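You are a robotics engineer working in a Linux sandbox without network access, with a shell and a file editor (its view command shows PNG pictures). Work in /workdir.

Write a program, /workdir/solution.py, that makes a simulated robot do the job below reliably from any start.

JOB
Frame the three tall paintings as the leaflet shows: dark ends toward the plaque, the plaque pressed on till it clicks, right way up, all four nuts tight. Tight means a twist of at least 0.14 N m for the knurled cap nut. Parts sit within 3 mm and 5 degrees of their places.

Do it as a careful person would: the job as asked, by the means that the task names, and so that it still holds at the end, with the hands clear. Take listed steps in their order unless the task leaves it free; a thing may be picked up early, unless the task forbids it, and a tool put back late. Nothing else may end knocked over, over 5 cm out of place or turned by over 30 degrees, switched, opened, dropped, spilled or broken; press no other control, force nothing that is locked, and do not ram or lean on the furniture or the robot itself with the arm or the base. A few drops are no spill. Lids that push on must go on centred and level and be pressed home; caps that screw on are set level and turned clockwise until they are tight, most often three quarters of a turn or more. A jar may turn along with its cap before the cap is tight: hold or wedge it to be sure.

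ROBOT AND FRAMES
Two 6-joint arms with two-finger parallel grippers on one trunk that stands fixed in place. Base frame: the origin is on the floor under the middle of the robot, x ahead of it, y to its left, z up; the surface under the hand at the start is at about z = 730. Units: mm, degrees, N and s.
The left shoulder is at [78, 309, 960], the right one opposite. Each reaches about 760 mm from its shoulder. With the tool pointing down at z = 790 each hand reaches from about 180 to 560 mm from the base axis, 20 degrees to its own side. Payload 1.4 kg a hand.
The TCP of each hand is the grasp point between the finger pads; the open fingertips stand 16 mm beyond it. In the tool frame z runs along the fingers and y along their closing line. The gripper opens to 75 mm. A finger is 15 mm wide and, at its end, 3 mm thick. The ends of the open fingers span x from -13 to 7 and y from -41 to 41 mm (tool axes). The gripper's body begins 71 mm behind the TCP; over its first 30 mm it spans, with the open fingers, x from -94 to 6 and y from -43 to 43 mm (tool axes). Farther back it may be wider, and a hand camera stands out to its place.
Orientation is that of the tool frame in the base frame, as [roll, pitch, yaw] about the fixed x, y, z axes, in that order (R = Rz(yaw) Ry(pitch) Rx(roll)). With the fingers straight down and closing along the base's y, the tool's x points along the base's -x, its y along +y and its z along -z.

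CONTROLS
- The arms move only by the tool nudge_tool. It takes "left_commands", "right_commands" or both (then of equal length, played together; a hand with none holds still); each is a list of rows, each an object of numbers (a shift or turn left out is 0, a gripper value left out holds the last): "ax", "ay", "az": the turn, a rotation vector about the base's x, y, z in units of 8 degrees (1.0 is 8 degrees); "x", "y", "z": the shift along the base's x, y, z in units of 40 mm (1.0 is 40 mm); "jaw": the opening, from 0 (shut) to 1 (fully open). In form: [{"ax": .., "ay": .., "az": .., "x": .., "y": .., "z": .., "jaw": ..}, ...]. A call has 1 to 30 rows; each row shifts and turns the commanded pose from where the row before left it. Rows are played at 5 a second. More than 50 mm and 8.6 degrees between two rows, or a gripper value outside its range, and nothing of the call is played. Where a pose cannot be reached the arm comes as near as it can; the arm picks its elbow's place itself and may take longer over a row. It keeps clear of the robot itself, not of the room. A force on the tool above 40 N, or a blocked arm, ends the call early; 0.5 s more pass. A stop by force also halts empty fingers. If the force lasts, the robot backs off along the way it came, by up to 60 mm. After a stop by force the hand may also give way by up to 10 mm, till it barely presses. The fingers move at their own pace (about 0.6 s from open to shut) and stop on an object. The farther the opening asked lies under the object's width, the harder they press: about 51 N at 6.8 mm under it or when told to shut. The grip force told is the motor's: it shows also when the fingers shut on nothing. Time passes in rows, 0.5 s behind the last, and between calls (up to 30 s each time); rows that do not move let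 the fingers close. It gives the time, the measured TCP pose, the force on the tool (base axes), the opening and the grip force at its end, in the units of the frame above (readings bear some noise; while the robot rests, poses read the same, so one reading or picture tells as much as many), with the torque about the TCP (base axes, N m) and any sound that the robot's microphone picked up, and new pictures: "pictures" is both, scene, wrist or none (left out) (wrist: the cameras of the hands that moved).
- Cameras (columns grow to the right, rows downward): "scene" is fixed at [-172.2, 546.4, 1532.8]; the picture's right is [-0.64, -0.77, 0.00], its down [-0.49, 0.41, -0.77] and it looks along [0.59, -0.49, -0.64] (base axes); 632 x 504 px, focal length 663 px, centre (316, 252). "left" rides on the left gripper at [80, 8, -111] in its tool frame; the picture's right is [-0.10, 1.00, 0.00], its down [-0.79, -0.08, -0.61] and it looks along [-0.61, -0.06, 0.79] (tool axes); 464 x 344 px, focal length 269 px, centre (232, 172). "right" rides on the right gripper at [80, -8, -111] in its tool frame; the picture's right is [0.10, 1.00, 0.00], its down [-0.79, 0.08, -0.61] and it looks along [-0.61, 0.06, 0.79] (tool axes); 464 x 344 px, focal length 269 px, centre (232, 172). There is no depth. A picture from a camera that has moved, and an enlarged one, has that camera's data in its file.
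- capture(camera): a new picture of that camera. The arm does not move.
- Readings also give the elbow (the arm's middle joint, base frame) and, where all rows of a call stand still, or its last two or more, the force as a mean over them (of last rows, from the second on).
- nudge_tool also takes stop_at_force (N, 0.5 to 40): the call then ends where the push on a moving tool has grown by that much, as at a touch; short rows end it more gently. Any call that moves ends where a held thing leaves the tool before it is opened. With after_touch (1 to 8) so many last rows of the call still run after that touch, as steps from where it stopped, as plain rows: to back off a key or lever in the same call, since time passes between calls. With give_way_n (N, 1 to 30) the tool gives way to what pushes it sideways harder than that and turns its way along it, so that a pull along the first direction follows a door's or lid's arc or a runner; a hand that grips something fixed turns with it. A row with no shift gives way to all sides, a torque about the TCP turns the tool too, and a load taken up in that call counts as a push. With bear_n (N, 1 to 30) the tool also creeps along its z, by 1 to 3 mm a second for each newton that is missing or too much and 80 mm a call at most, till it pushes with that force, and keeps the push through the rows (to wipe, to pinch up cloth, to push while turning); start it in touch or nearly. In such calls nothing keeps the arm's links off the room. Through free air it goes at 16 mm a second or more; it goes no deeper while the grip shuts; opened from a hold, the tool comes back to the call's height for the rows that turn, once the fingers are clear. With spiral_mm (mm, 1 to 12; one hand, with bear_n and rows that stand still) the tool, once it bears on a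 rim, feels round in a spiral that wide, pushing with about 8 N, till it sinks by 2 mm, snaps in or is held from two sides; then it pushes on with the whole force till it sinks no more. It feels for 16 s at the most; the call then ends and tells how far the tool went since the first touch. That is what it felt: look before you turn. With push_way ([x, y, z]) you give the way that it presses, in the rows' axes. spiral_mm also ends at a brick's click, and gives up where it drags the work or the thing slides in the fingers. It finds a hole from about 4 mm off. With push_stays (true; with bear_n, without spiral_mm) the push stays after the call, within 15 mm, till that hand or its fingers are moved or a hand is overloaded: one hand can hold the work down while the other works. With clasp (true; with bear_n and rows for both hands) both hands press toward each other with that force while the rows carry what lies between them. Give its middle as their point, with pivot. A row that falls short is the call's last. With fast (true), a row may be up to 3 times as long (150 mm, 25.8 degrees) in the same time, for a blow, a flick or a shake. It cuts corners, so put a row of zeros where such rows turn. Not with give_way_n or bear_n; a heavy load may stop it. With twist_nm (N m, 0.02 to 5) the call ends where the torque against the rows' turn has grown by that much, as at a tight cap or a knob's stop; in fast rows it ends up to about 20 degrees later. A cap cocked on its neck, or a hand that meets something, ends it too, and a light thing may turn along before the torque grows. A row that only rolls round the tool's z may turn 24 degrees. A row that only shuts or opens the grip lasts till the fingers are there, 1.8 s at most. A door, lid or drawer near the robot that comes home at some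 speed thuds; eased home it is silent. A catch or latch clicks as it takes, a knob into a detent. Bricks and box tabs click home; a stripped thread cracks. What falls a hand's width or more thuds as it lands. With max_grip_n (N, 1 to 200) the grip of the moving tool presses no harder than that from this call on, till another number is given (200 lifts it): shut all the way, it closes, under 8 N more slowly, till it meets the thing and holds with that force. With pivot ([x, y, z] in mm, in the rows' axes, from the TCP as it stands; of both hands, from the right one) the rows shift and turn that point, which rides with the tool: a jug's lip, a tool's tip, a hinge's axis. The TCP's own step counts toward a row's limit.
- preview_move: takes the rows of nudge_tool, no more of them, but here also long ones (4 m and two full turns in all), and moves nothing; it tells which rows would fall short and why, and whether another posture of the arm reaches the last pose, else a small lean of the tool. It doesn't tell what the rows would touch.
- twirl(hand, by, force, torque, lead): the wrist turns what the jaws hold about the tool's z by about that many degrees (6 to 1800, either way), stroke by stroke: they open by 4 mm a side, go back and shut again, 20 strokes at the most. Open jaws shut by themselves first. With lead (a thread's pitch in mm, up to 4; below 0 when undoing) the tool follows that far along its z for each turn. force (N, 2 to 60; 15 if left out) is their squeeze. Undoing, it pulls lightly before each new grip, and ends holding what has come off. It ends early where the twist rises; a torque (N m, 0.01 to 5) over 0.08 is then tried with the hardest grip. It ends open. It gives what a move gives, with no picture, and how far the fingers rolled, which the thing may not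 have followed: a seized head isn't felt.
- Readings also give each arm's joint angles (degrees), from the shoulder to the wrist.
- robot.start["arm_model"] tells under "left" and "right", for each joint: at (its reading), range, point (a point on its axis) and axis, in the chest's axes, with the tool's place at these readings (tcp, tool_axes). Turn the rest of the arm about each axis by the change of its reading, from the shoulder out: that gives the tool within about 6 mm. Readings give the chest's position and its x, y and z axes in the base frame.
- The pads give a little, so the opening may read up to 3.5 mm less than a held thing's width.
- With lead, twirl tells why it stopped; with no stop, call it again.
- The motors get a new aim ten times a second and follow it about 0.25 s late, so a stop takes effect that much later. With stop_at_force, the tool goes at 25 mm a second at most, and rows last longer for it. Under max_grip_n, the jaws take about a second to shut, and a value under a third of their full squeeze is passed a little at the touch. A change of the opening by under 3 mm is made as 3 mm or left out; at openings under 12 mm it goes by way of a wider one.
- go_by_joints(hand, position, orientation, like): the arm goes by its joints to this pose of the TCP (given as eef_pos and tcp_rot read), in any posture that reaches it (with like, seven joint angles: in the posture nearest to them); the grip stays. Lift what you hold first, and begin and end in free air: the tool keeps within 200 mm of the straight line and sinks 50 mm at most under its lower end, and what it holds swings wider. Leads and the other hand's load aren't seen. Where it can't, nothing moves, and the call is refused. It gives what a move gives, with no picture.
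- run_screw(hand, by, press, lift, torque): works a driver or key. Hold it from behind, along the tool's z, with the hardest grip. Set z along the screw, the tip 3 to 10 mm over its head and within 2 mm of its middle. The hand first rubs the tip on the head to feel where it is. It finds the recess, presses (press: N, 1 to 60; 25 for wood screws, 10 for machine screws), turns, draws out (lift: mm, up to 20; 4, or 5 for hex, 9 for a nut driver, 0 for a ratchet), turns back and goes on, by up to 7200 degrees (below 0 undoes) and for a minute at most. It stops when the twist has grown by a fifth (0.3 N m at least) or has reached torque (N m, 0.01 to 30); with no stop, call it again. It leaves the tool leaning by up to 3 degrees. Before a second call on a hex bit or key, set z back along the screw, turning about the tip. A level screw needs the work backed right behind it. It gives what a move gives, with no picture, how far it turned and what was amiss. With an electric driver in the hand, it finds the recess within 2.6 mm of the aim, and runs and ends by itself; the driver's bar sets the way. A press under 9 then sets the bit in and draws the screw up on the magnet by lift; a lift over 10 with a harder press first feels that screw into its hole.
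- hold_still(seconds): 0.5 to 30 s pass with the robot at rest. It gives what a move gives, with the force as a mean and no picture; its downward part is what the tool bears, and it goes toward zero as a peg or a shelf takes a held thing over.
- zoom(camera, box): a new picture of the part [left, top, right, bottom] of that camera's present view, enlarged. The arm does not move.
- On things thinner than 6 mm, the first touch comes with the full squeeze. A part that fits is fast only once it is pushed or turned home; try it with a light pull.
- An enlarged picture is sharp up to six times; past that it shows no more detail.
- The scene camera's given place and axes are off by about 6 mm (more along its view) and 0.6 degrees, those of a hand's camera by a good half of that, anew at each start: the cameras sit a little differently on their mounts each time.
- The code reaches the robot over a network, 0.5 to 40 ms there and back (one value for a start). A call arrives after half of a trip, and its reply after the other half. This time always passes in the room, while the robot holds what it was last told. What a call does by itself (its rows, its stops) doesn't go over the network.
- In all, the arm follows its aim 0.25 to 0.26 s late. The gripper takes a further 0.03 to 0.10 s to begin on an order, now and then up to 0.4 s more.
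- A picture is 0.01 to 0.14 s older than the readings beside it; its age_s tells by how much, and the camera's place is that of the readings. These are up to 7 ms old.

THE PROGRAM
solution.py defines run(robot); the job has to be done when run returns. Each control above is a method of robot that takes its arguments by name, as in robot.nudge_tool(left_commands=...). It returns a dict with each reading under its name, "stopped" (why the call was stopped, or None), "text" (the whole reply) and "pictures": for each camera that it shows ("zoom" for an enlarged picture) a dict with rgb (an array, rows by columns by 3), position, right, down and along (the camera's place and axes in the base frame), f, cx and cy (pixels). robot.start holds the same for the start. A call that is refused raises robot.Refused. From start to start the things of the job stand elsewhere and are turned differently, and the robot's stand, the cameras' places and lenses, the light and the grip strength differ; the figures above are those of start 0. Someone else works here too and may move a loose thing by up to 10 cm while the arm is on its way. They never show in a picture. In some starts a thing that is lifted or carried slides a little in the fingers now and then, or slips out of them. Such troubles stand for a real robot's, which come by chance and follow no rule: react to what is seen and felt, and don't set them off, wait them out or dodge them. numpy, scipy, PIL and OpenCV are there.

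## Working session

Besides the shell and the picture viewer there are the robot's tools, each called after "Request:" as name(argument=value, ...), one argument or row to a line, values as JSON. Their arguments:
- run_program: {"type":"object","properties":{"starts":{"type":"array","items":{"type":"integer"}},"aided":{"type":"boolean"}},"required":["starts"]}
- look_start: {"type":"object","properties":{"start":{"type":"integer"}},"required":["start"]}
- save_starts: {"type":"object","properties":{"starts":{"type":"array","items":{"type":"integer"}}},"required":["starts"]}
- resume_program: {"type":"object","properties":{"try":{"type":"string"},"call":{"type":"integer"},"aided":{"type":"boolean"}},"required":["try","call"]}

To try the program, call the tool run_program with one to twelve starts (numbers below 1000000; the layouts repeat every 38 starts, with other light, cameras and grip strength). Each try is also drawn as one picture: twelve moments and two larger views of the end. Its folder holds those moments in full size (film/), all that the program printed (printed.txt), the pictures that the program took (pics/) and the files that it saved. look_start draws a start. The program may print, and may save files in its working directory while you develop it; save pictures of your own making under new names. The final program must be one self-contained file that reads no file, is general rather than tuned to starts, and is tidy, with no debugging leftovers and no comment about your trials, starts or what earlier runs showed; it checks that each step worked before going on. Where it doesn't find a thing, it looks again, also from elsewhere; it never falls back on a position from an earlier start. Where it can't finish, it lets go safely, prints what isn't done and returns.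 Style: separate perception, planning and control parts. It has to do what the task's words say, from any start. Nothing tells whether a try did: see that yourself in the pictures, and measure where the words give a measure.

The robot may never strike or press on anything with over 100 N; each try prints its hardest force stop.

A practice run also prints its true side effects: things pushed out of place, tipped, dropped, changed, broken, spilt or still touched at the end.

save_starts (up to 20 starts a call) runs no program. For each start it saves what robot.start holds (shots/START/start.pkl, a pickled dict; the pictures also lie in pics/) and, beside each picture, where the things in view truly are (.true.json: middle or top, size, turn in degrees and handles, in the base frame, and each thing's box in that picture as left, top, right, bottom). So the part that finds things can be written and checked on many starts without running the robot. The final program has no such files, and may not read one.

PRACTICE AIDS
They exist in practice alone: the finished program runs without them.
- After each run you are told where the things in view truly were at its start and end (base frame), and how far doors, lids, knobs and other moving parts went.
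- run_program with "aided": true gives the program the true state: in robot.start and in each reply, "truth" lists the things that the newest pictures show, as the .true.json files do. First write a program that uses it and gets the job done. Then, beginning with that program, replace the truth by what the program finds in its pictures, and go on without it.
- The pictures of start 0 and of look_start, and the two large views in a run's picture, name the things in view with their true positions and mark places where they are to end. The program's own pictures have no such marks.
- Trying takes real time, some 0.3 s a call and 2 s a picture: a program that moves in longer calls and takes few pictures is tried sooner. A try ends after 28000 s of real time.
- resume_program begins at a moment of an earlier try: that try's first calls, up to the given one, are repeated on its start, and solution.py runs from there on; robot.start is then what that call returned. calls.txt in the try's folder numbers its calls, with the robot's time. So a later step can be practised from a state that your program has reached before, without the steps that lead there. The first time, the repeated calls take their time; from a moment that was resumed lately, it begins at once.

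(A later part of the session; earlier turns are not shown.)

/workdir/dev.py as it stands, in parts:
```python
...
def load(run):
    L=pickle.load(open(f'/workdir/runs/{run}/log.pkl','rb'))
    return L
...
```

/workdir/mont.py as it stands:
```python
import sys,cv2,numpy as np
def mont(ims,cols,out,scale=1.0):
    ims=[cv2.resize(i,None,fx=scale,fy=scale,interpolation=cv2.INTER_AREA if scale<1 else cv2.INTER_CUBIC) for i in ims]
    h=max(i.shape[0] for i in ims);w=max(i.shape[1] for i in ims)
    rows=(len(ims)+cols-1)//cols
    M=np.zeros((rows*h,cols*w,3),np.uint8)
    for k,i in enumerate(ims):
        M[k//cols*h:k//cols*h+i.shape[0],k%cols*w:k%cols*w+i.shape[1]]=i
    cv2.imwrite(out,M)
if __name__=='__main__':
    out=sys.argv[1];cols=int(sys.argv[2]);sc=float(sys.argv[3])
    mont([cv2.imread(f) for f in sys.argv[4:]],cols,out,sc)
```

```bash
cd /workdir; sed -n 261,502p src/h_job.py
```

```text
            grasps_now = [self.grasp._replace(local=inv(thing.local))]
            leg = (upright(thing) and Scene(self.world, thing).best_leg(grasps_now, [self.origin])
                   or plan_rest(self.world, thing, grasps_now))
            self.set_down(leg.goal if leg else self.origin)

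    def slide_board(self, leg):
        arms, board = self.arms, self.world.board
        self.close_on(board, leg.grasp, 50)
        held = inv(arms.tool.T) @ board.T
        try:
            for _ in range(2):
                arms.glide(leg.goal @ inv(held), pace=8)
        finally:
            arms.grip(FULL_OPENING)
            T = arms.tool.T @ held
            self.world.put(board, None, flat_pose(*T[:2, 3], TABLE_Z, yaw_of(T)), (3, 3, 0.15, 0.05, 0.05, 3))
        arms.withdraw(55)

    def engage(self, slot, place, aim):
        """Holds the part just over what it goes onto, off by aim, and lowers it. Returns whether it went on."""
        world, arms, thing = self.world, self.arms, self.held
        entry, half = slot.entry - place[2, 3], thing.shape.size[0] / 2 - 9
        tolerances = (0.6, 0.6, 2.2, 1.5, min(1.5, 70 / (half + 1)), min(5, 32 / (half + 1)))
        slant = arms.slant(world.board.T @ raised(place, entry))
        for looks in range(4):
            goal = shifted(world.board.T @ place @ aim, (*4 * slant, entry + 4))
            T = goal @ inv(thing.local)
            measure = gauge(T, goal, tolerances, slant)
            if looks and arms.miss(T, measure) < 1.3:
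                break
            arms.servo(T, measure, 4)
            self.check_hold('align')
        for shake in (False, True):
            arms.press(1 if shake else offset(world, thing, place)[2] - entry + 2.5, 2 + shake, thing.T, shake)
            self.feel_pivot('land')
            if top_end(world, thing, place) < entry - 2.5:
                return True
        return False

    def feel_pivot(self, tag):
        """Looks at the held part after a push, which may have tipped it in the fingers."""
        self.world.loosen(self.held, self.held.doubt((0.2, 0, 0.2, 0, 1, 0), PAD))
        self.check_hold(tag)

    def lower(self, place):
        """Follows pegs or studs down. Returns whether both ends of the part came along."""
        world, arms, thing = self.world, self.arms, self.held
        while (height := offset(world, thing, place)[2]) > 3.5:
            arms.glide(raised(world.board.T @ place, max(height - 13, 0)) @ inv(thing.local), pace=5)
            if offset(world, thing, place)[2] > max(height - 9, 2.5):
                arms.press(2, 3, thing.T, shake=True)
            self.feel_pivot('sink')
            if top_end(world, thing, place) > max(height - 2.5, 4):
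                return False
        return True

    def clicked(self):
        return self.held.kind == 'plaque' and self.arms.snaps > 0

    def press_home(self):
        """Presses the plaque ever harder until it clicks. Returns whether it did."""
        for force in (10, 15, 19, 23, 27, 32):
            if not self.clicked():
                self.arms.press(0.5, force, self.held.T)
        return self.clicked()

    def stroke(self, nut, turn, limit=None):
        """Turns the gripped nut clockwise; given a limit, in short steps until that twist is held. Returns the twists."""
        arms, T, centre = self.arms, self.arms.tool.T, nut.T[:3, 3]
        step, twists = turn / (turn // 15 if limit else 1), []
        for done in np.arange(0, turn - 1, step):
            arms.swivel(raised(swung(T, centre, -done), -done * PITCH / 360), centre, -step, -step * PITCH / 360)
            twists.append(arms.twist)
            if limit and np.sum(np.array(twists) > limit) == 3:
                break
        return np.array(twists)

    def tighten(self, nut):
        """Screws a nut down, stroke by stroke, until it resists. The grip slips well before the thread could strip."""
        arms, plan = self.arms, plan_stroke(self.world, nut)
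        if plan is None:
            raise Setback("a nut can't be reached for turning")
        grasp, turn = plan
        note('strokes', grasp.hand, turn, round(np.degrees(np.arcsin(grasp.local[2, 0]))))

        def above(height):
            return raised(levelled(nut) @ grasp.local, height)

        arms.use(grasp.hand)
        arms.travel(above(25), opening=grasp.opening)
        heights, idle, recent = [], [0.1], int(np.ceil(540 / turn))
        while len(heights) < 6 * recent:
            heights.append(self.lookout.nut_height(nut))
            stalled = len(heights) > recent and heights[-1 - recent] - heights[-1] < 0.4
            if stalled and heights[-1] > 1.5:
                raise Setback("a nut doesn't run down its stud")
            arms.servo(above(1.5), pad_gauge(above(0), (1.5, 2, 1.5)))
            self.pinch(nut, grasp, TURNING_GRIP * (1.4 if stalled else 1))
            limit = np.median(idle) + TIGHT_TWIST if heights[-1] < 1.5 else None
            twists = self.stroke(nut, turn, limit)
            note('stroke', heights[-1], twists, arms.opening, yaw_of(self.world.board.T))
            arms.grip(grasp.opening)
            if limit and np.sum(twists > limit) >= 2:
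                arms.withdraw(30)
                return True
            idle += [] if limit else list(twists)
            arms.steer(raised(arms.tool.T, 6), pad_gauge(arms.tool.T, (2, 2, 3)))
            arms.swivel(swung(above(7), nut.middle, -turn), nut.middle, turn)
            arms.sync(arms.command)
        raise Setback("a nut doesn't get tight")

    def drive_home(self, place):
        """Takes a part that has gone on the rest of its way, or a nut onto its thread. Returns whether that worked."""
        arms, thing = self.arms, self.held
        if thing.kind == 'nut':
            turn = free_turn(Scene(self.world, thing), arms.hand, arms.tool.T, thing.middle, arms.opening + 2)
            self.stroke(thing, max(turn, 20))
            return True
        if not self.lower(place):
            return False
        if thing.kind == 'plaque':
            return self.press_home()
        arms.press(1, 2, thing.T)
        return True

    def fit(self, slot, goal):
        """Puts the held part into its slot and lets go. Returns its place on the board."""
        world, arms, thing = self.world, self.arms, self.held
        place = self.place = min(alike(slot.kind, slot.local), key=lambda T: np.linalg.norm(step_between(world.board.T @ T, goal)[3:]))
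        self.carry(world.board.T @ place)
        if (self.check_hold('over') or 0) < 0.45:
            raise Setback('the board is no longer where it was')
        for x, y, swing in AIMS:
            goal = world.board.T @ place
            if not Scene(world, thing).best_leg([self.grasp._replace(cost=0, local=inv(thing.local))], [goal]):
                raise Setback(f'the {thing.kind} has slid too far in the fingers')
            if abs(top_end(world, thing, place) - slot.entry + place[2, 3] - 3) > 9:
                arms.glide(raised(goal, slot.entry - place[2, 3] + 11) @ inv(thing.local))
                self.check_hold('near')
            aim = flat_pose(x, y, 0, np.degrees(swing / max(thing.shape.size[0] / 2, 30)))
            if self.engage(slot, place, aim) and self.drive_home(place) or self.clicked():
                self.release()
                return raised(place, THREAD_LENGTH) if slot.kind == 'nut' else place
            note('RETRY')
        raise Setback(f"the {thing.kind} won't go on")


# ======================================================================
# The job
# ======================================================================

# Where a part is aimed at each attempt, in mm: along it, across it, and the swing of its ends.
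AIMS = [(0, 0, 0), (0, 0, 0), (0.5, 0.4, 0.5), (-0.5, -0.4, -0.5), (0.5, -0.4, 0.5), (-0.5, 0.4, -0.5), (0, 0.8, 0), (0, -0.8, 0)]


class Job:
    def __init__(self, robot):
        self.world = World()
        self.arms = Arms(robot, self.world)
        self.lookout = Lookout(self.world, self.arms)
        self.fitter = Fitter(self.world, self.arms, self.lookout)
        self.fitted = []

    def persist(self, step, *arguments, tries=8):
        """Repeats a step, which returns whether it is through, and recovers from setbacks. Returns whether it got through."""
        unsure = False
        for _ in range(tries):
            try:
                if unsure:
                    self.fitter.let_go()
                    self.lookout.keep_board()
                    unsure = False
                if step(*arguments):
                    return True
            except Setback as setback:
                unsure = True
                note('SETBACK', setback)
                print('Trying again:', setback)
        return False

    def confirmed(self, thing):
        """Whether a loose part lies where it is known to be; if not, it is searched for."""
        if self.lookout.examine(thing):
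            return True
        self.world.things.remove(thing)
        self.lookout.search(thing.kind, thing.middle)
        return False

    def bring_board_near(self):
        """One step towards a board within easy reach: a part out of its way, or the slide itself."""
        world = self.world
        goal = working_pose(world)
        step = step_between(world.board.T, goal)
        note('board', world.board.T[:3, 3], yaw_of(world.board.T), step)
        if np.linalg.norm(step[:2]) < 18 and abs(step[5]) < 9:
            return True
        way = board_hull(world.board.T, goal)
        for thing in world.loose_parts():
            if Scene.gap([(shape, inv(T)) for shape, T in way], apply(thing.T, thing.shape.points) * (1, 1, 0) + EZ * (TABLE_Z + 5)) < 5:
                if self.confirmed(thing):
                    leg = plan_rest(world, thing, Scene(world, thing).picks(), keep_out=way)
                    if leg is None:
                        raise Setback(f"the {thing.kind} can't be taken out of the board's way")
                    self.fitter.pick(thing, leg.grasp)
                    self.fitter.set_down(leg.goal)
                    self.confirmed(thing)
                return False
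        leg = plan_slide(world, goal)
        if leg is None:
            raise Setback("the board's pegs are out of reach")
        self.fitter.slide_board(leg)
        note('slid', *self.lookout.watch(world.board))
        return False

    def fill(self, slot):
        """One leg of a part's way into the slot. Returns whether it sits there now."""
        world, goal = self.world, self.world.board.T @ slot.local
        parts = [thing for thing in world.loose_parts() if thing.kind == slot.kind]
        if not parts:
            self.lookout.search(slot.kind)
            return False
        for thing in sorted(parts, key=lambda thing: np.linalg.norm(thing.middle - goal[:3, 3])):
            if not self.confirmed(thing):
                return False
            leg, final = plan_leg(world, thing, slot)
            if leg:
                break
        else:
            raise Setback(f'no {slot.kind} can be taken')
        note('=====', slot.kind, leg.grasp.hand, final, leg.cost, leg.grasp.opening, round(np.degrees(np.arcsin(leg.grasp.local[2, 0]))))
        self.fitter.pick(thing, leg.grasp)
        if not final:
            self.fitter.set_down(leg.goal)
            return False
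        place = self.fitter.fit(slot, leg.goal)
        if self.lookout.seated(thing, place):
            if slot.kind.endswith('painting'):
                world.things.remove(min((t for t in world.things if t.kind == 'cleat'), key=lambda t: np.linalg.norm(t.middle - thing.middle)))
            self.fitted.append(thing)
            return True
        world.put(thing, None, thing.T, USUAL_SPREAD)
        raise Setback(f"the {slot.kind} doesn't sit right")
```

```bash
cd /workdir; cat nn.sh; cat sm.py | head -40; grep -n "CHECKPOINT\|=====\|SETBACK\|GAVE" runs/027_start32/notes.txt | tail -40
```

```text
n () 
{ 
    grep -v -E 'steer|zoom' runs/$1/notes.txt | awk -F'[][]' -v a=$2 -v b=$3 '$2>=a && $2<=b' | cut -c1-${4:-140}
}
# summary of a run's notes
import sys,glob,re
for d in sorted(glob.glob(f'/workdir/runs/{sys.argv[1]}_start*'),key=lambda d:int(d.split('start')[1])):
    try:L=open(d+'/notes.txt').read().split('\n')
    except: print(d,'no notes');continue
    out=[];k=0
    for l in L:
        m=re.match(r'\[(\d+)\] (.*)',l)
        if not m:
            if re.match(r'\w*(Error|Exception)',l):out.append('\n   CRASH '+l)
            continue
        n,t=m.groups()
        if t.startswith('====='):
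            w=t.split();out.append(' '+w[1][:2]+('' if 'True' in t else '>'))
        elif t=='RETRY':out.append('r')
        elif t.startswith('stroke '):k+=1
        elif t.startswith('CHECKPOINT tight'):out.append(str(k));k=0
        elif t.startswith('CHECKPOINT stock'):out.append('')
        elif t.startswith('stock') and t!='stock True 16':out.append(t)
        elif t.startswith('SETBACK'):out.append(f'[{n}:'+t[8:].replace('the ','')+']')
        elif t.startswith(('GAVE','ALL DONE','REFUSED','board lost','found')):out.append(f' <{n}:{t[:40]}>')
        elif t.startswith('!!') and 'zoom' not in t and 'snap' not in t:out.append(f' <{n}:{t[3:70]}>')
    print(d.split('start')[1]+':',''.join(out))
2:[97] CHECKPOINT stock t 100.6 cpu 19.68
19:[122] CHECKPOINT slid t 153.3 cpu 20.27
21:[131] ===== cleat right True 1.34 50.0 -16
43:[173] CHECKPOINT cleat t 216.2 cpu 22.31
45:[177] ===== cleat right True 0.73 50.0 -8
67:[219] CHECKPOINT cleat t 271.2 cpu 24.23
69:[223] ===== cleat right True 0.73 50.0 -8
95:[268] CHECKPOINT cleat t 328.8 cpu 26.08
97:[272] ===== orange painting right False 2.49 64.0 -8
112:[304] ===== orange painting right True 1.09 64.0 -16
149:[362] CHECKPOINT orange painting t 454.1 cpu 29.83
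151:[366] ===== pink painting right False 1.41 64.0 -8
167:[399] ===== pink painting right True 0.57 64.0 -8
194:[447] CHECKPOINT pink painting t 567.0 cpu 33.08
196:[451] ===== blue painting right False 1.87 64.0 -16
212:[484] ===== blue painting right True 0.67 64.0 0
234:[527] CHECKPOINT blue painting t 673.4 cpu 35.96
238:[532] ===== plaque right True 2.05 30.0 -24
292:[610] CHECKPOINT plaque t 783.3 cpu 40.6
294:[619] ===== long rail left True 0.68 32.0 0
316:[663] CHECKPOINT long rail t 843.5 cpu 42.96
318:[667] ===== long rail left True 0.47 32.0 -8
341:[711] CHECKPOINT long rail t 899.4 cpu 44.82
343:[715] ===== short rail left True 0.62 32.0 -8
366:[759] CHECKPOINT short rail t 956.4 cpu 46.97
368:[763] ===== short rail left True 0.73 32.0 -8
421:[839] CHECKPOINT short rail t 1055.4 cpu 50.58
425:[849] ===== nut left True 0.87 33.0 -8
583:[1039] SETBACK the nut doesn't sit right
595:[1119] ===== nut right False 1.64 33.0 45
613:[1158] ===== nut right True 0.85 33.0 -8
698:[1261] SETBACK the nut won't go on
709:[1291] ===== nut right True 0.84 33.0 -8
778:[1377] SETBACK the nut won't go on
788:[1406] ===== nut right True 0.77 33.0 -8
889:[1525] SETBACK the nut won't go on
890:[1525] GAVE UP
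```

```bash
cd /workdir; source nn.sh; n 027_start32 849 1045 | cut -c1-120; echo; n 027_start32 1158 1262 | cut -c1-100
```

```text
[849] examine nut [428.53 243.18 745.38] 2.01 0.48 0.58 0.43 0.47 3.47 [428.49 243.49 737.13]
[849] ===== nut left True 0.87 33.0 -8
[854] follow 0.59 [-0.35 -0.4   0.59  0.16 -0.25  0.  ]
[856] follow 0.57 [-0.33 -0.52  0.63  0.31 -0.45  0.  ]
[858] follow 0.57 [-0.4  -0.58  0.56  0.5  -0.51 -0.  ]
[860] follow 0.56 [-0.38 -0.63  0.57  0.59 -0.56 -0.01]
[866] lifted 0.64 0.67  [ 0.23  0.59 -0.68  0.  ]
[870] over 0.51 0.71 [ 2.07  0.96 27.16  0.44  0.07  0.06] [ 0.19  0.71 -0.43  0.  ]
[872] near 0.47 0.73 [ 2.11  1.19 21.98  0.34  0.01  0.01] [ 0.16  0.79 -0.29  0.01]
[876] align 0.46 0.76 [-0.59 -1.82 13.04  0.17  0.71  0.8 ] [ 0.13  0.89 -0.23  0.01]
[878] land 0.49 0.82 [-0.42  0.32  7.88  1.22  0.58  0.87] [0.21 0.96 0.09 0.01]
[880] land 0.48 0.82 [-0.43  0.28  7.7   1.56  0.61  0.88] [0.26 1.05 0.42 0.01]
[880] RETRY
[885] align 0.48 0.75 [-0.41 -2.09 12.9   0.82  0.69  0.52] [0.18 1.11 0.47 0.01]
[887] land 0.49 0.81 [-0.19  0.2   7.58  1.93  0.59  0.6 ] [0.2  1.17 0.77 0.01]
[889] land 0.47 0.81 [-0.22  0.16  7.47  2.19  0.57  0.59] [0.21 1.22 1.03 0.01]
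[889] RETRY
[894] align 0.47 0.77 [-1.01 -0.76 12.37  1.95  0.83  1.53] [0.14 1.33 1.2  0.01]
[899] align 0.41 0.74 [ 0.53 -1.28 12.75  1.76  0.23  2.57] [0.14 1.33 1.2  0.01]
[901] land 0.49 0.8 [0.74 1.15 7.33 2.97 0.11 2.62] [0.21 1.32 1.59 0.01]
[903] land 0.52 0.8 [0.71 1.13 7.26 3.2  0.12 2.62] [0.25 1.32 1.82 0.01]
[903] RETRY
[908] align 0.48 0.71 [-1.99 -2.59 14.41  1.97  1.15 -0.29] [0.16 1.34 1.69 0.01]
[913] align 0.53 0.72 [-0.9  -2.65 14.21  1.99  0.77 -0.11] [0.13 1.35 1.73 0.01]
[918] align 0.55 0.69 [-0.95 -2.52 14.28  1.92  0.81 -0.11] [0.08 1.37 1.64 0.01]
[923] align 0.54 0.73 [-0.89 -2.49 14.16  1.9   0.75 -0.2 ] [0.06 1.37 1.62 0.01]
[925] land 0.45 0.83 [-0.63  0.36  7.2   3.17  0.66 -0.09] [0.14 1.4  1.88 0.01]
[927] land 0.48 0.78 [-0.58  0.34  7.2   3.26  0.77 -0.09] [0.16 1.43 1.96 0.01]
[927] RETRY
[932] align 0.51 0.63 [-0.39 -2.65 14.1   2.09  0.6   1.01] [0.05 1.46 1.79 0.01]
[937] align 0.5 0.66 [ 0.68 -2.67 13.79  1.99  0.26 -0.42] [0.01 1.48 1.7  0.01]
[942] align 0.5 0.76 [ 1.04 -2.68 13.67  1.95  0.24 -0.87] [-0.03  1.5   1.65  0.01]
[947] align 0.49 0.71 [ 0.29 -2.77 13.65  1.94  0.35 -0.03] [-0.06  1.52  1.55  0.01]
[949] land 0.46 0.8 [0.52 0.12 7.15 2.93 0.26 0.01] [-0.02  1.59  1.63  0.01]
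[951] land 0.48 0.8 [0.5  0.06 6.94 2.93 0.24 0.02] [0.   1.64 1.67 0.01]
[951] RETRY
[956] align 0.51 0.75 [-1.51 -1.8  14.61  2.09  0.85  0.34] [-0.1   1.65  1.46  0.01]
[961] align 0.51 0.73 [-0.56 -2.11 14.52  1.8   0.61 -0.99] [-0.16  1.68  1.32  0.01]
[966] align 0.51 0.74 [-1.36 -2.03 14.53  1.8   0.76 -0.08] [-0.21  1.71  1.28  0.01]
[971] align 0.5 0.71 [-0.25 -2.18 14.32  1.89  0.51 -1.66] [-0.22  1.73  1.34  0.01]
[973] land 0.49 0.79 [ 0.03  1.06  6.86  3.25  0.47 -1.58] [-0.12  1.79  1.6   0.01]
[975] land 0.47 0.76 [ 0.05  1.11  6.79  3.48  0.51 -1.55] [-0.03  1.8   1.83  0.01]
[975] RETRY
[980] align 0.43 0.76 [-0.07 -0.92 13.67  2.66  0.14  1.49] [-0.03  1.8   1.83  0.01]
[985] align 0.47 0.79 [-0.38 -0.88 13.55  2.62  0.17  1.8 ] [-0.11  1.82  1.83  0.01]
[990] align 0.44 0.8 [-0.31 -0.87 13.48  2.63  0.16  1.51] [-0.11  1.82  1.83  0.01]
[995] align 0.44 0.73 [-0.29 -0.64 13.46  2.63  0.2   1.39] [-0.11  1.82  1.83  0.01]
[997] land 0.53 0.82 [-0.05  2.35  7.15  3.61  0.09  1.44] [-0.1   1.85  1.82  0.01]
[999] land 0.52 0.8 [-0.12  2.25  7.04  3.59  0.07  1.45] [-0.1   1.87  1.8   0.01]
[999] RETRY
[1004] align 0.53 0.73 [-0.5  -2.86 14.47  1.91  0.18  1.09] [-0.17  1.85  1.59  0.01]
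[1009] align 0.51 0.73 [-0.36 -2.65 14.26  1.93  0.17  0.8 ] [-0.22  1.85  1.54  0.01]
[1014] align 0.49 0.62 [-0.72 -3.33 14.2   1.77  0.2   1.04] [-0.22  1.81  1.56  0.01]
[1019] align 0.55 0.73 [ 0.28 -3.18 14.08  1.61 -0.04 -0.39] [-0.26  1.83  1.37  0.01]
[1021] land 0.46 0.8 [ 0.5  -0.1   6.79  2.85 -0.16 -0.26] [-0.16  1.84  1.59  0.01]
[1023] land 0.46 0.81 [ 0.44 -0.21  6.69  3.05 -0.19 -0.25] [-0.14  1.86  1.69  0.01]
[1035] seated? 0.17 0.16 0.0 [0. 0. 0. 0. 0. 0.]
[1039] seated? 0.17 0.16 0.06 0.0 [0. 0. 0. 0. 0. 0.]
[1039] SETBACK the nut doesn't sit right

[1158] examine nut [ 369.25 -118.27  748.66] 1.36 0.66 0.68 0.54 0.56 2.45 [ 368.97 -118.97  741.51]
[1158] ===== nut right True 0.85 33.0 -8
[1162] follow 0.59 [-0.55 -0.21  0.46 -0.4  -0.31 -0.  ]
[1164] follow 0.57 [-0.71 -0.17  0.55 -0.44 -0.34 -0.  ]
[1166] follow 0.66 [-0.74 -0.09  0.54 -0.35 -0.32 -0.  ]
[1168] follow 0.63 [-0.81 -0.    0.46 -0.5  -0.53 -0.  ]
[1174] lifted 0.66 0.63  [0.01 1.01 1.59 0.  ]
[1178] over 0.54 0.78 [-1.7  -0.79 27.06  0.01 -0.22  0.03] [0.02 1.03 1.58 0.  ]
[1180] near 0.67 0.78 [-1.47  1.14 20.74  0.38 -0.19 -0.11] [0.07 1.06 1.64 0.  ]
[1185] align 0.61 0.76 [ 0.28  0.35 12.48  0.61 -0.8  -0.74] [0.1  1.06 1.62 0.  ]
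[1190] align 0.55 0.77 [-0.89 -1.47 12.39  0.17 -0.46  0.72] [0.11 1.03 1.6  0.  ]
[1192] align 0.56 0.75 [-0.1  -1.48 12.53  0.23 -0.64 -0.32] [0.14 1.   1.57 0.  ]
[1194] land 0.58 0.78 [-0.11 -1.42 12.36  0.36 -0.75 -0.32] [0.18 0.97 1.64 0.01]
[1196] land 0.57 0.8 [-0.12 -1.4  12.46  0.48 -0.73 -0.3 ] [0.21 0.93 1.73 0.01]
[1196] RETRY
[1197] align 0.58 0.8 [-0.14 -1.4  12.49  0.43 -0.75 -0.29] [0.23 0.9  1.69 0.01]
[1199] land 0.58 0.76 [-0.11 -1.34 12.64  0.57 -0.81 -0.3 ] [0.25 0.88 1.76 0.01]
[1201] land 0.59 0.76 [-0.18 -1.34 12.63  0.47 -0.81 -0.3 ] [0.25 0.86 1.65 0.01]
[1201] RETRY
[1205] align 0.61 0.79 [ 0.09 -1.53 12.66  0.57 -0.77 -1.11] [0.26 0.84 1.74 0.01]
[1207] land 0.62 0.79 [ 0.19 -1.39 12.65  0.41 -0.76 -1.12] [0.26 0.84 1.65 0.01]
[1209] land 0.62 0.75 [ 0.04 -1.55 12.51  0.38 -0.97 -1.07] [0.25 0.83 1.57 0.01]
[1209] RETRY
[1214] align 0.62 0.75 [-0.85 -2.65 12.71  0.19 -0.54 -0.99] [0.24 0.85 1.58 0.01]
[1216] land 0.6 0.78 [-0.83 -2.57 12.6   0.18 -0.53 -1.  ] [0.22 0.87 1.61 0.01]
[1218] land 0.61 0.76 [-0.93 -2.54 12.67  0.22 -0.72 -0.89] [0.22 0.87 1.62 0.01]
[1218] RETRY
[1223] align 0.59 0.73 [ 0.74 -2.72 12.76  0.27 -1.23 -1.32] [0.22 0.87 1.66 0.01]
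[1225] land 0.62 0.74 [ 0.71 -2.73 12.56  0.3  -1.31 -1.32] [0.25 0.85 1.73 0.02]
[1227] land 0.63 0.74 [ 0.72 -2.72 12.53  0.25 -1.21 -1.29] [0.25 0.84 1.66 0.02]
[1227] RETRY
[1232] align 0.58 0.76 [-0.51 -2.34 12.75  0.34 -1.01  0.92] [0.26 0.83 1.67 0.02]
[1237] align 0.6 0.78 [-0.66 -1.57 12.75  0.48 -0.78 -2.  ] [0.26 0.79 1.59 0.02]
[1239] land 0.59 0.75 [-0.74 -1.4  12.68  0.31 -0.91 -1.97] [0.25 0.77 1.46 0.02]
[1241] land 0.6 0.76 [-0.78 -1.36 12.71  0.4  -0.91 -1.91] [0.28 0.73 1.54 0.02]
[1241] RETRY
[1244] align 0.6 0.8 [-0.75 -1.44 12.87  0.43 -0.84 -1.78] [0.29 0.7  1.56 0.02]
[1246] align 0.6 0.78 [-0.65 -1.42 12.89  0.41 -0.76 -2.51] [0.3  0.68 1.57 0.02]
[1248] land 0.6 0.76 [-0.74 -1.36 12.79  0.45 -0.93 -2.49] [0.32 0.65 1.61 0.02]
[1250] land 0.59 0.76 [-0.76 -1.34 12.84  0.36 -0.94 -2.41] [0.33 0.62 1.5  0.02]
[1250] RETRY
[1255] align 0.61 0.75 [-0.62 -1.96 12.78  0.32 -0.58 -1.21] [0.35 0.62 1.54 0.02]
[1257] align 0.61 0.74 [-0.18 -2.15 12.74  0.3  -0.58 -1.87] [0.38 0.6  1.63 0.02]
[1259] land 0.62 0.74 [-0.29 -2.07 12.94  0.42 -0.69 -1.85] [0.4  0.6  1.68 0.02]
[1261] land 0.63 0.79 [-0.39 -2.12 12.9   0.33 -0.64 -1.87] [0.39 0.59 1.6  0.02]
[1261] RETRY
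[1261] SETBACK the nut won't go on
```

```bash
cd /workdir; cat pv.py; Z=2 N=2 CROP=130,120,350,320 python3 pv.py 027_start32 878o 1023o 1192o 1196o; python3 - <<'E'
import pickle,numpy as np
np.set_printoptions(precision=2,suppress=True,linewidth=200)
L=pickle.load(open('runs/027_start32/log.pkl','rb'))
for n in list(range(1189,1200)):
    name,kw,r=L[n]
    print(n,name,len(kw.get('right_commands',[])),np.array(r.get('right_eef_pos')),np.array(r.get('right_force')),r.get('right_joint angles'))
E
```

```text
import sys,pickle,cv2,numpy as np,os
from mont import mont
run=sys.argv[1];L=pickle.load(open(f'/workdir/runs/{run}/log.pkl','rb'));ims=[]
O=pickle.load(open(f'/workdir/runs/{run}/over.pkl','rb')) if os.path.exists(f'/workdir/runs/{run}/over.pkl') else {}
crop=os.environ.get('CROP');crop=eval(crop) if crop else None;Z=float(os.environ.get('Z',1))
for a in sys.argv[2:]:
    n=int(a.rstrip('o'))
    while not L[n][2].get('pictures'):n-=1
    for c,p in L[n][2]['pictures'].items():
        im=cv2.imdecode(np.frombuffer(p['png'],np.uint8),1)[...,::-1].copy();im=(255*(im/255.)**.75).astype(np.uint8)
        im=cv2.resize(im,None,fx=Z,fy=Z,interpolation=cv2.INTER_CUBIC)
        if a.endswith('o'):
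            for k,uv in enumerate(O.get(n) or []):
                for u in uv: cv2.circle(im,tuple(((u+.5)*Z-.5).round().astype(int)),1 if Z>1.9 else 0,[(0,255,0),(0,255,255),(255,0,255),(255,255,0)][k%4],-1)
        if crop: im=im[int(crop[1]*Z):int(crop[3]*Z),int(crop[0]*Z):int(crop[2]*Z)].copy()
        cv2.putText(im,str(n),(5,18),0,.6,(0,255,255),2);ims.append(im)
mont(ims,min(int(os.environ.get('N',3)),len(ims)),'/workdir/v/a.png',1.0)
1189 nudge_tool 5 [296.3 -36.1 799.6] [-1.5 -2.1 -0.3] [47.8, 28.7, 0.0, 110.8, 29.5, 87.5, -6.2]
1190 capture 0 None None None
1191 nudge_tool 5 [295.7 -35.5 799.7] [0.4 0.8 0.2] [47.8, 28.7, 0.0, 110.8, 29.5, 87.5, -5.1]
1192 capture 0 None None None
1193 nudge_tool 5 [295.3 -35.7 798.7] [-4.9 -5.3  8. ] [47.8, 29.0, 0.0, 110.7, 29.6, 87.5, -5.1]
1194 capture 0 None None None
1195 nudge_tool 12 [295.1 -35.3 798.9] [-0.9 -1.8  7.4] [47.8, 29.0, 0.0, 110.6, 29.7, 87.5, -5.1]
1196 capture 0 None None None
1197 capture 0 None None None
1198 nudge_tool 5 [295.3 -35.5 798.8] [-2.4 -1.8  8.3] [47.8, 29.0, 0.0, 110.6, 29.7, 87.5, -5.2]
1199 capture 0 None None None
```

View /workdir/v/a.png

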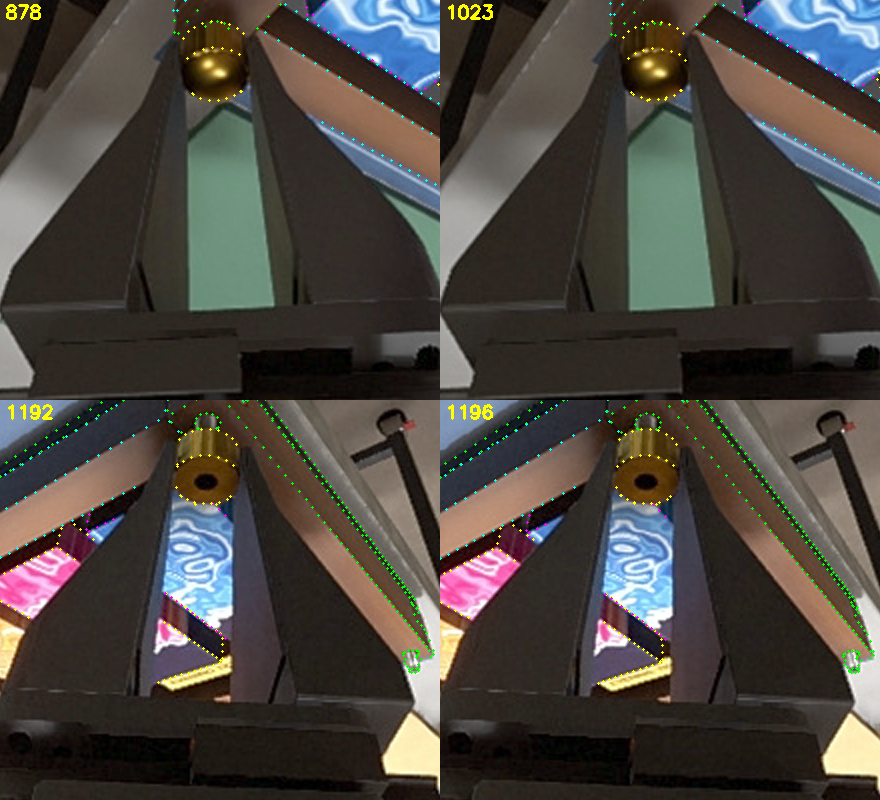

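```bash
cd /workdir; python3 sm.py 027 | cut -c1-330; for s in 9 19; do echo; grep -E "land|RETRY|=====|sink|SETB" runs/027_start$s/notes.txt | awk '/===== plaque/{f=1} /===== (long|short|nut)/{f=0} f' | awk '/land/{l=$0;next} {if(l)print l; l=""; if($0!~/RETRY/)print}' | cut -c1-110 | head -30; done
```

```text
0:  cl cl cl or pi bl pl> plrrr lo> lo lo sh[681:board is no longer where it was] sh sh nu[840:board is no longer where it was] nu[889:nut is no longer where it was] nu[930:nut is no longer where it was] nu[978:board is no longer where it was] nu[1030:board is no longer where it was] nu[1081:board is no longer where it was] nu[1
1:  cl cl cl or pi bl pl lo lo sh sh[652:board is no longer where it was] <668:board lost>[781:board can't be found] sh[815:board is no longer where it was] <832:board lost>[945:board can't be found] sh[978:board is no longer where it was] <995:board lost>[1108:board can't be found] shrr nu[1216:nut is no longer where it was] <1
2:  cl cl cl[294:cleat has slid too far in fingers] cl[337:cleat has slid too far in fingers] cl[380:cleat has slid too far in fingers][382:a place is out of reach] cl[422:cleat has slid too far in fingers] cl[466:cleat has slid too far in fingers] cl[511:cleat has slid too far in fingers] <511:GAVE UP>
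5:  cl cl cl or pi bl[409:no plaque can be taken][418:no plaque can be taken][427:no plaque can be taken][436:no plaque can be taken][445:no plaque can be taken][454:no plaque can be taken][463:no plaque can be taken] <463:GAVE UP>
9:  cl cl cl or> or pi> pi bl> bl plrrrrrrrr[614:plaque won't go on] plrrrrrrrr[749:plaque won't go on] plrr lo> lo lo> lo[997:long rail is no longer where it was] lo[1009:long rail is no longer where it was] lo[1021:long rail is no longer where it was] lo[1033:long rail is no longer where it was] lo[1045:long rail is no longer 
14: [101:short rail can't be taken out of board's way][109:short rail can't be taken out of board's way][117:short rail can't be taken out of board's way][125:short rail can't be taken out of board's way][133:short rail can't be taken out of board's way][141:short rail can't be taken out of board's way][149:short rail can't be t
17:  cl cl cl or pi bl <397:nudge_tool stopped in row 8 (right hand): the held thing left the t>[399:arm was stopped (stopped in row 8 (right hand): held thing left tool; commanded pose is now measured one)] <520:found blue painting [ 532.37 -110.67  73> <642:found blue painting [ 534.15 -107.34  73> <857:found blue painting [ 5
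19:  cl cl cl or pi bl[407:plaque's title can't be read] plrrrrrrrr[587:plaque won't go on] plrr lo lo> lo shr shrrr nu[1067:board is no longer where it was] nu[1208:a place is out of reach] <1212:nudge_tool stopped in row 12 (left hand): the held thing left the t>[1214:arm was stopped (stopped in row 12 (left hand): held thing 
32:  cl cl cl or> or pi> pi bl> bl plrrr lo lo sh shr nurrrrrrr[1039:nut doesn't sit right] <1079:found nut [321.67 -57.41 744.25] 89.43 F> <1109:found nut [309.55 -26.01 772.15] 52.2 Fa> nu> nurrrrrrrr[1261:nut won't go on] nurrrrrrrr[1377:nut won't go on] nurrrrrrrr[1525:nut won't go on] <1525:GAVE UP>
34:  cl cl cl or pi bl plr lo lo> lo[573:long rail is no longer where it was] lo>[602:fingers missed long rail] lo>[632:fingers missed long rail] lo>[658:fingers didn't get around long rail] lo>[684:fingers didn't get around long rail] lo>[710:fingers didn't get around long rail] <710:GAVE UP>

[518] ===== plaque right True 1.0 30.0 -8
[552] land 0.7 0.8 [ 0.29  0.55  4.05 -0.04 -0.16  0.03] [-0.97 -0.6  -1.79  0.14]
[561] land 0.65 0.76 [ 1.12  0.    4.19 -0.35 -0.16  0.67] [-1.08 -0.53 -2.14  0.09]
[572] land 0.66 0.8 [ 1.29  0.31  4.25 -0.16 -0.16  1.16] [-1.01 -0.65 -2.1   0.06]
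[579] land 0.66 0.79 [-0.02  0.19  4.11  0.22  0.37 -1.68] [-0.97 -0.7  -2.23  0.02]
[591] land 0.68 0.79 [ 0.57  0.16  4.11 -0.06  0.39  0.28] [-1.06 -0.69 -2.45  0.02]
[597] land 0.67 0.74 [-0.24  1.04  3.98  0.3   0.66 -0.52] [-0.97 -0.76 -2.42  0.05]
[605] land 0.71 0.8 [0.66 0.61 4.15 0.   0.45 0.4 ] [-1.08 -0.73 -2.52  0.07]
[614] land 0.71 0.79 [ 0.79 -0.31  4.02 -0.01  0.52 -0.59] [-1.09 -0.69 -2.65  0.06]
[614] SETBACK the plaque won't go on
[639] ===== plaque right True 0.86 30.0 -8
[668] land 0.68 0.74 [ 0.14  0.66  3.74 -0.02 -0.01 -0.21] [-0.16  0.22 -2.48  0.01]
[678] land 0.7 0.72 [ 0.41  0.46  3.96 -0.08  0.13 -0.31] [-0.13  0.11 -2.62 -0.02]
[691] land 0.65 0.77 [ 1.52  0.38  4.25 -0.15 -0.21  0.58] [ 0.   -0.06 -2.47 -0.05]
[700] land 0.72 0.76 [-0.02 -0.21  4.   -0.21  0.42 -0.48] [-0.07 -0.12 -2.68 -0.06]
[707] land 0.69 0.8 [ 1.21  0.05  3.96 -0.16  0.12  0.75] [ 0.05 -0.18 -2.56 -0.06]
[721] land 0.68 0.77 [ 0.17  0.6   3.93  0.32  0.73 -1.48] [ 0.12 -0.35 -2.6  -0.09]
[735] land 0.67 0.75 [0.33 1.09 3.91 0.14 0.71 0.16] [ 0.1  -0.36 -2.65 -0.11]
[749] land 0.68 0.76 [ 1.14 -0.79  4.11 -0.22  0.53 -0.74] [ 0.11 -0.33 -2.68 -0.12]
[749] SETBACK the plaque won't go on
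[774] ===== plaque right True 0.83 30.0 0
[809] land 0.76 0.77 [ 0.24  0.5   3.9  -0.2  -0.25  0.19] [-0.67 -1.41 -2.74  0.08]
[821] land 0.74 0.75 [ 0.47  0.13  4.22 -0.22 -0.35 -0.63] [-0.48 -1.79 -2.65  0.06]

[416] ===== plaque right True 1.09 30.0 -8
[447] land 0.68 0.63 [-0.13  0.22  3.72  0.46 -0.29 -0.02] [-2.55  0.12 -3.19  0.06]
[458] land 0.67 0.67 [-0.15  0.11  3.58  0.72 -0.57 -0.02] [-2.69  0.06 -3.64  0.  ]
[482] land 0.71 0.68 [-0.5   0.42  3.59  0.92 -0.78 -0.02] [-2.67 -0.   -3.85 -0.04]
[491] land 0.65 0.61 [-1.27 -0.57  3.67  0.46 -0.94 -0.69] [-2.7  -0.06 -4.22 -0.04]
[515] land 0.65 0.65 [ 0.51 -0.96  3.02  0.83 -1.7   0.95] [-2.84 -0.05 -4.75 -0.04]
[539] land 0.65 0.71 [-0.85 -0.54  3.35  0.84 -1.57 -1.13] [-2.82 -0.1  -5.07 -0.  ]
[563] land 0.73 0.66 [-1.06  1.72  3.44  1.97 -1.52  0.24] [-2.78 -0.18 -5.15  0.  ]
[587] land 0.65 0.73 [-1.09 -0.69  3.21  1.12 -1.63 -0.1 ] [-2.76 -0.15 -5.22  0.04]
[587] SETBACK the plaque won't go on
[611] ===== plaque right True 1.01 30.0 0
[641] land 0.71 0.7 [-0.58  0.45  3.99  0.64  0.13  0.48] [-0.92 -1.16 -2.65 -0.02]
[647] land 0.68 0.7 [-0.87 -0.15  4.22  0.49  0.02  0.24] [-0.77 -1.47 -2.69 -0.1 ]
```

```bash
cd /workdir; ls shots | head -50 | tr '\n' ' '; python3 - <<'E'
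import json,glob
f=sorted(glob.glob('shots/*/pics/*scene.true.json'))[0]
d=json.load(open(f))
print(f); 
for t in (d if isinstance(d,list) else d.get('things',d))[:30]:
    if any(k in str(t) for k in('plaque','nut','board')): print(t)
E
ls runs | tr '\n' ' ' | cut -c1-1500; ls runs/008_start10 runs/008_start10/pics | head -60 | tr '\n' ' '
```

```text
0 1 10 11 12 13 14 15 16 17 18 19 2 20 21 22 23 24 25 26 27 28 29 3 30 31 32 33 34 35 36 37 4 5 6 7 8 9 shots/0/pics/000_scene.true.json
{'name': 'frame back board', 'centre': [431.0, -132.0, 752.0], 'size': [238.0, 198.0, 44.0], 'yaw': -97.0, 'tilt': 0, 'foot_top_z': [730.0, 774.0], 'box': [304, 211, 475, 334]}
{'name': 'title plaque', 'centre': [352.0, -508.0, 745.0], 'size': [60.0, 16.0, 14.0], 'yaw': 0.0, 'tilt': 0, 'foot_top_z': [738.0, 752.0], 'box': [535, 198, 566, 219]}
{'name': 'knurled cap nut', 'centre': [284.0, 129.0, 739.0], 'size': [19.0, 19.0, 16.0], 'yaw': 74.0, 'tilt': 90, 'foot_top_z': [726.0, 751.0], 'box': [326, 389, 340, 404]}
{'name': 'knurled cap nut', 'centre': [399.0, 69.0, 746.0], 'size': [19.0, 19.0, 16.0], 'yaw': -94.0, 'tilt': 0, 'foot_top_z': [738.0, 754.0], 'box': [309, 325, 321, 339]}
{'name': 'knurled cap nut', 'centre': [453.0, 65.0, 746.0], 'size': [19.0, 19.0, 16.0], 'yaw': -94.0, 'tilt': 0, 'foot_top_z': [738.0, 754.0], 'box': [290, 306, 302, 319]}
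{'name': 'knurled cap nut', 'centre': [506.0, 36.0, 746.0], 'size': [19.0, 19.0, 16.0], 'yaw': 78.0, 'tilt': 0, 'foot_top_z': [738.0, 754.0], 'box': [284, 283, 295, 295]}
002_start1 004_start29 005_start18 005_start32 005_start34 006_start12 007_start1 007_start12 007_start20 007_start8 008_start10 009_start12 010_start12 011_start0 011_start1 011_start14 011_start17 011_start19 011_start2 011_start27 011_start29 011_start32 011_start34 011_start35 011_start9 012_start12 012_start34 013_start12 013_start5 014_start12 015_start12 015_start34 015_start5 016_start12 017_start12 018_start12 019_start12 019_start3 019_start34 019_start5 019_start8 020_start12 021_start12 022_start12 023_start12 024_start12 025_start12 026_start12 027_start0 027_start1 027_start14 027_start17 027_start19 027_start2 027_start32 027_start34 027_start5 027_start9 
runs/008_start10: calls.txt film film.png log.pkl pics printed.txt solution.py  runs/008_start10/pics: 000_left.json 000_left.png 000_right.json 000_right.png 000_scene.json 000_scene.png 001_left.json 001_left.png 002_right.json 002_right.png 004_zoom.json 004_zoom.png 005_zoom.json 005_zoom.png 006_right.json 006_right.png 007_zoom.json 007_zoom.png 008_zoom.json 008_zoom.png 009_right.json 009_right.png 011_right.json 011_right.png 012_zoom.json 012_zoom.png 013_zoom.json 013_zoom.png 014_right.json 014_right.png 015_zoom.json 015_zoom.png 016_right.json 016_right.png 018_zoom.json 018_zoom.png 019_right.json 019_right.png 020_right.json 020_right.png 021_zoom.json 021_zoom.png 022_zoom.json 022_zoom.png 023_right.json 023_right.png 025_zoom.json 025_zoom.png 026_right.json 026_right.png 
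```

```bash
cd /workdir; Z=3 N=2 CROP=140,90,330,260 python3 pv.py 027_start9 552o 552 ; cp v/a.png v/b.png;  Z=3 N=2 CROP=140,90,330,260 python3 pv.py 027_start19 587o 587; python3 -c "
import cv2,numpy as np
cv2.imwrite('v/a.png',np.vstack([cv2.imread('v/b.png'),cv2.imread('v/a.png')]))"
```

```text
(no output)
```

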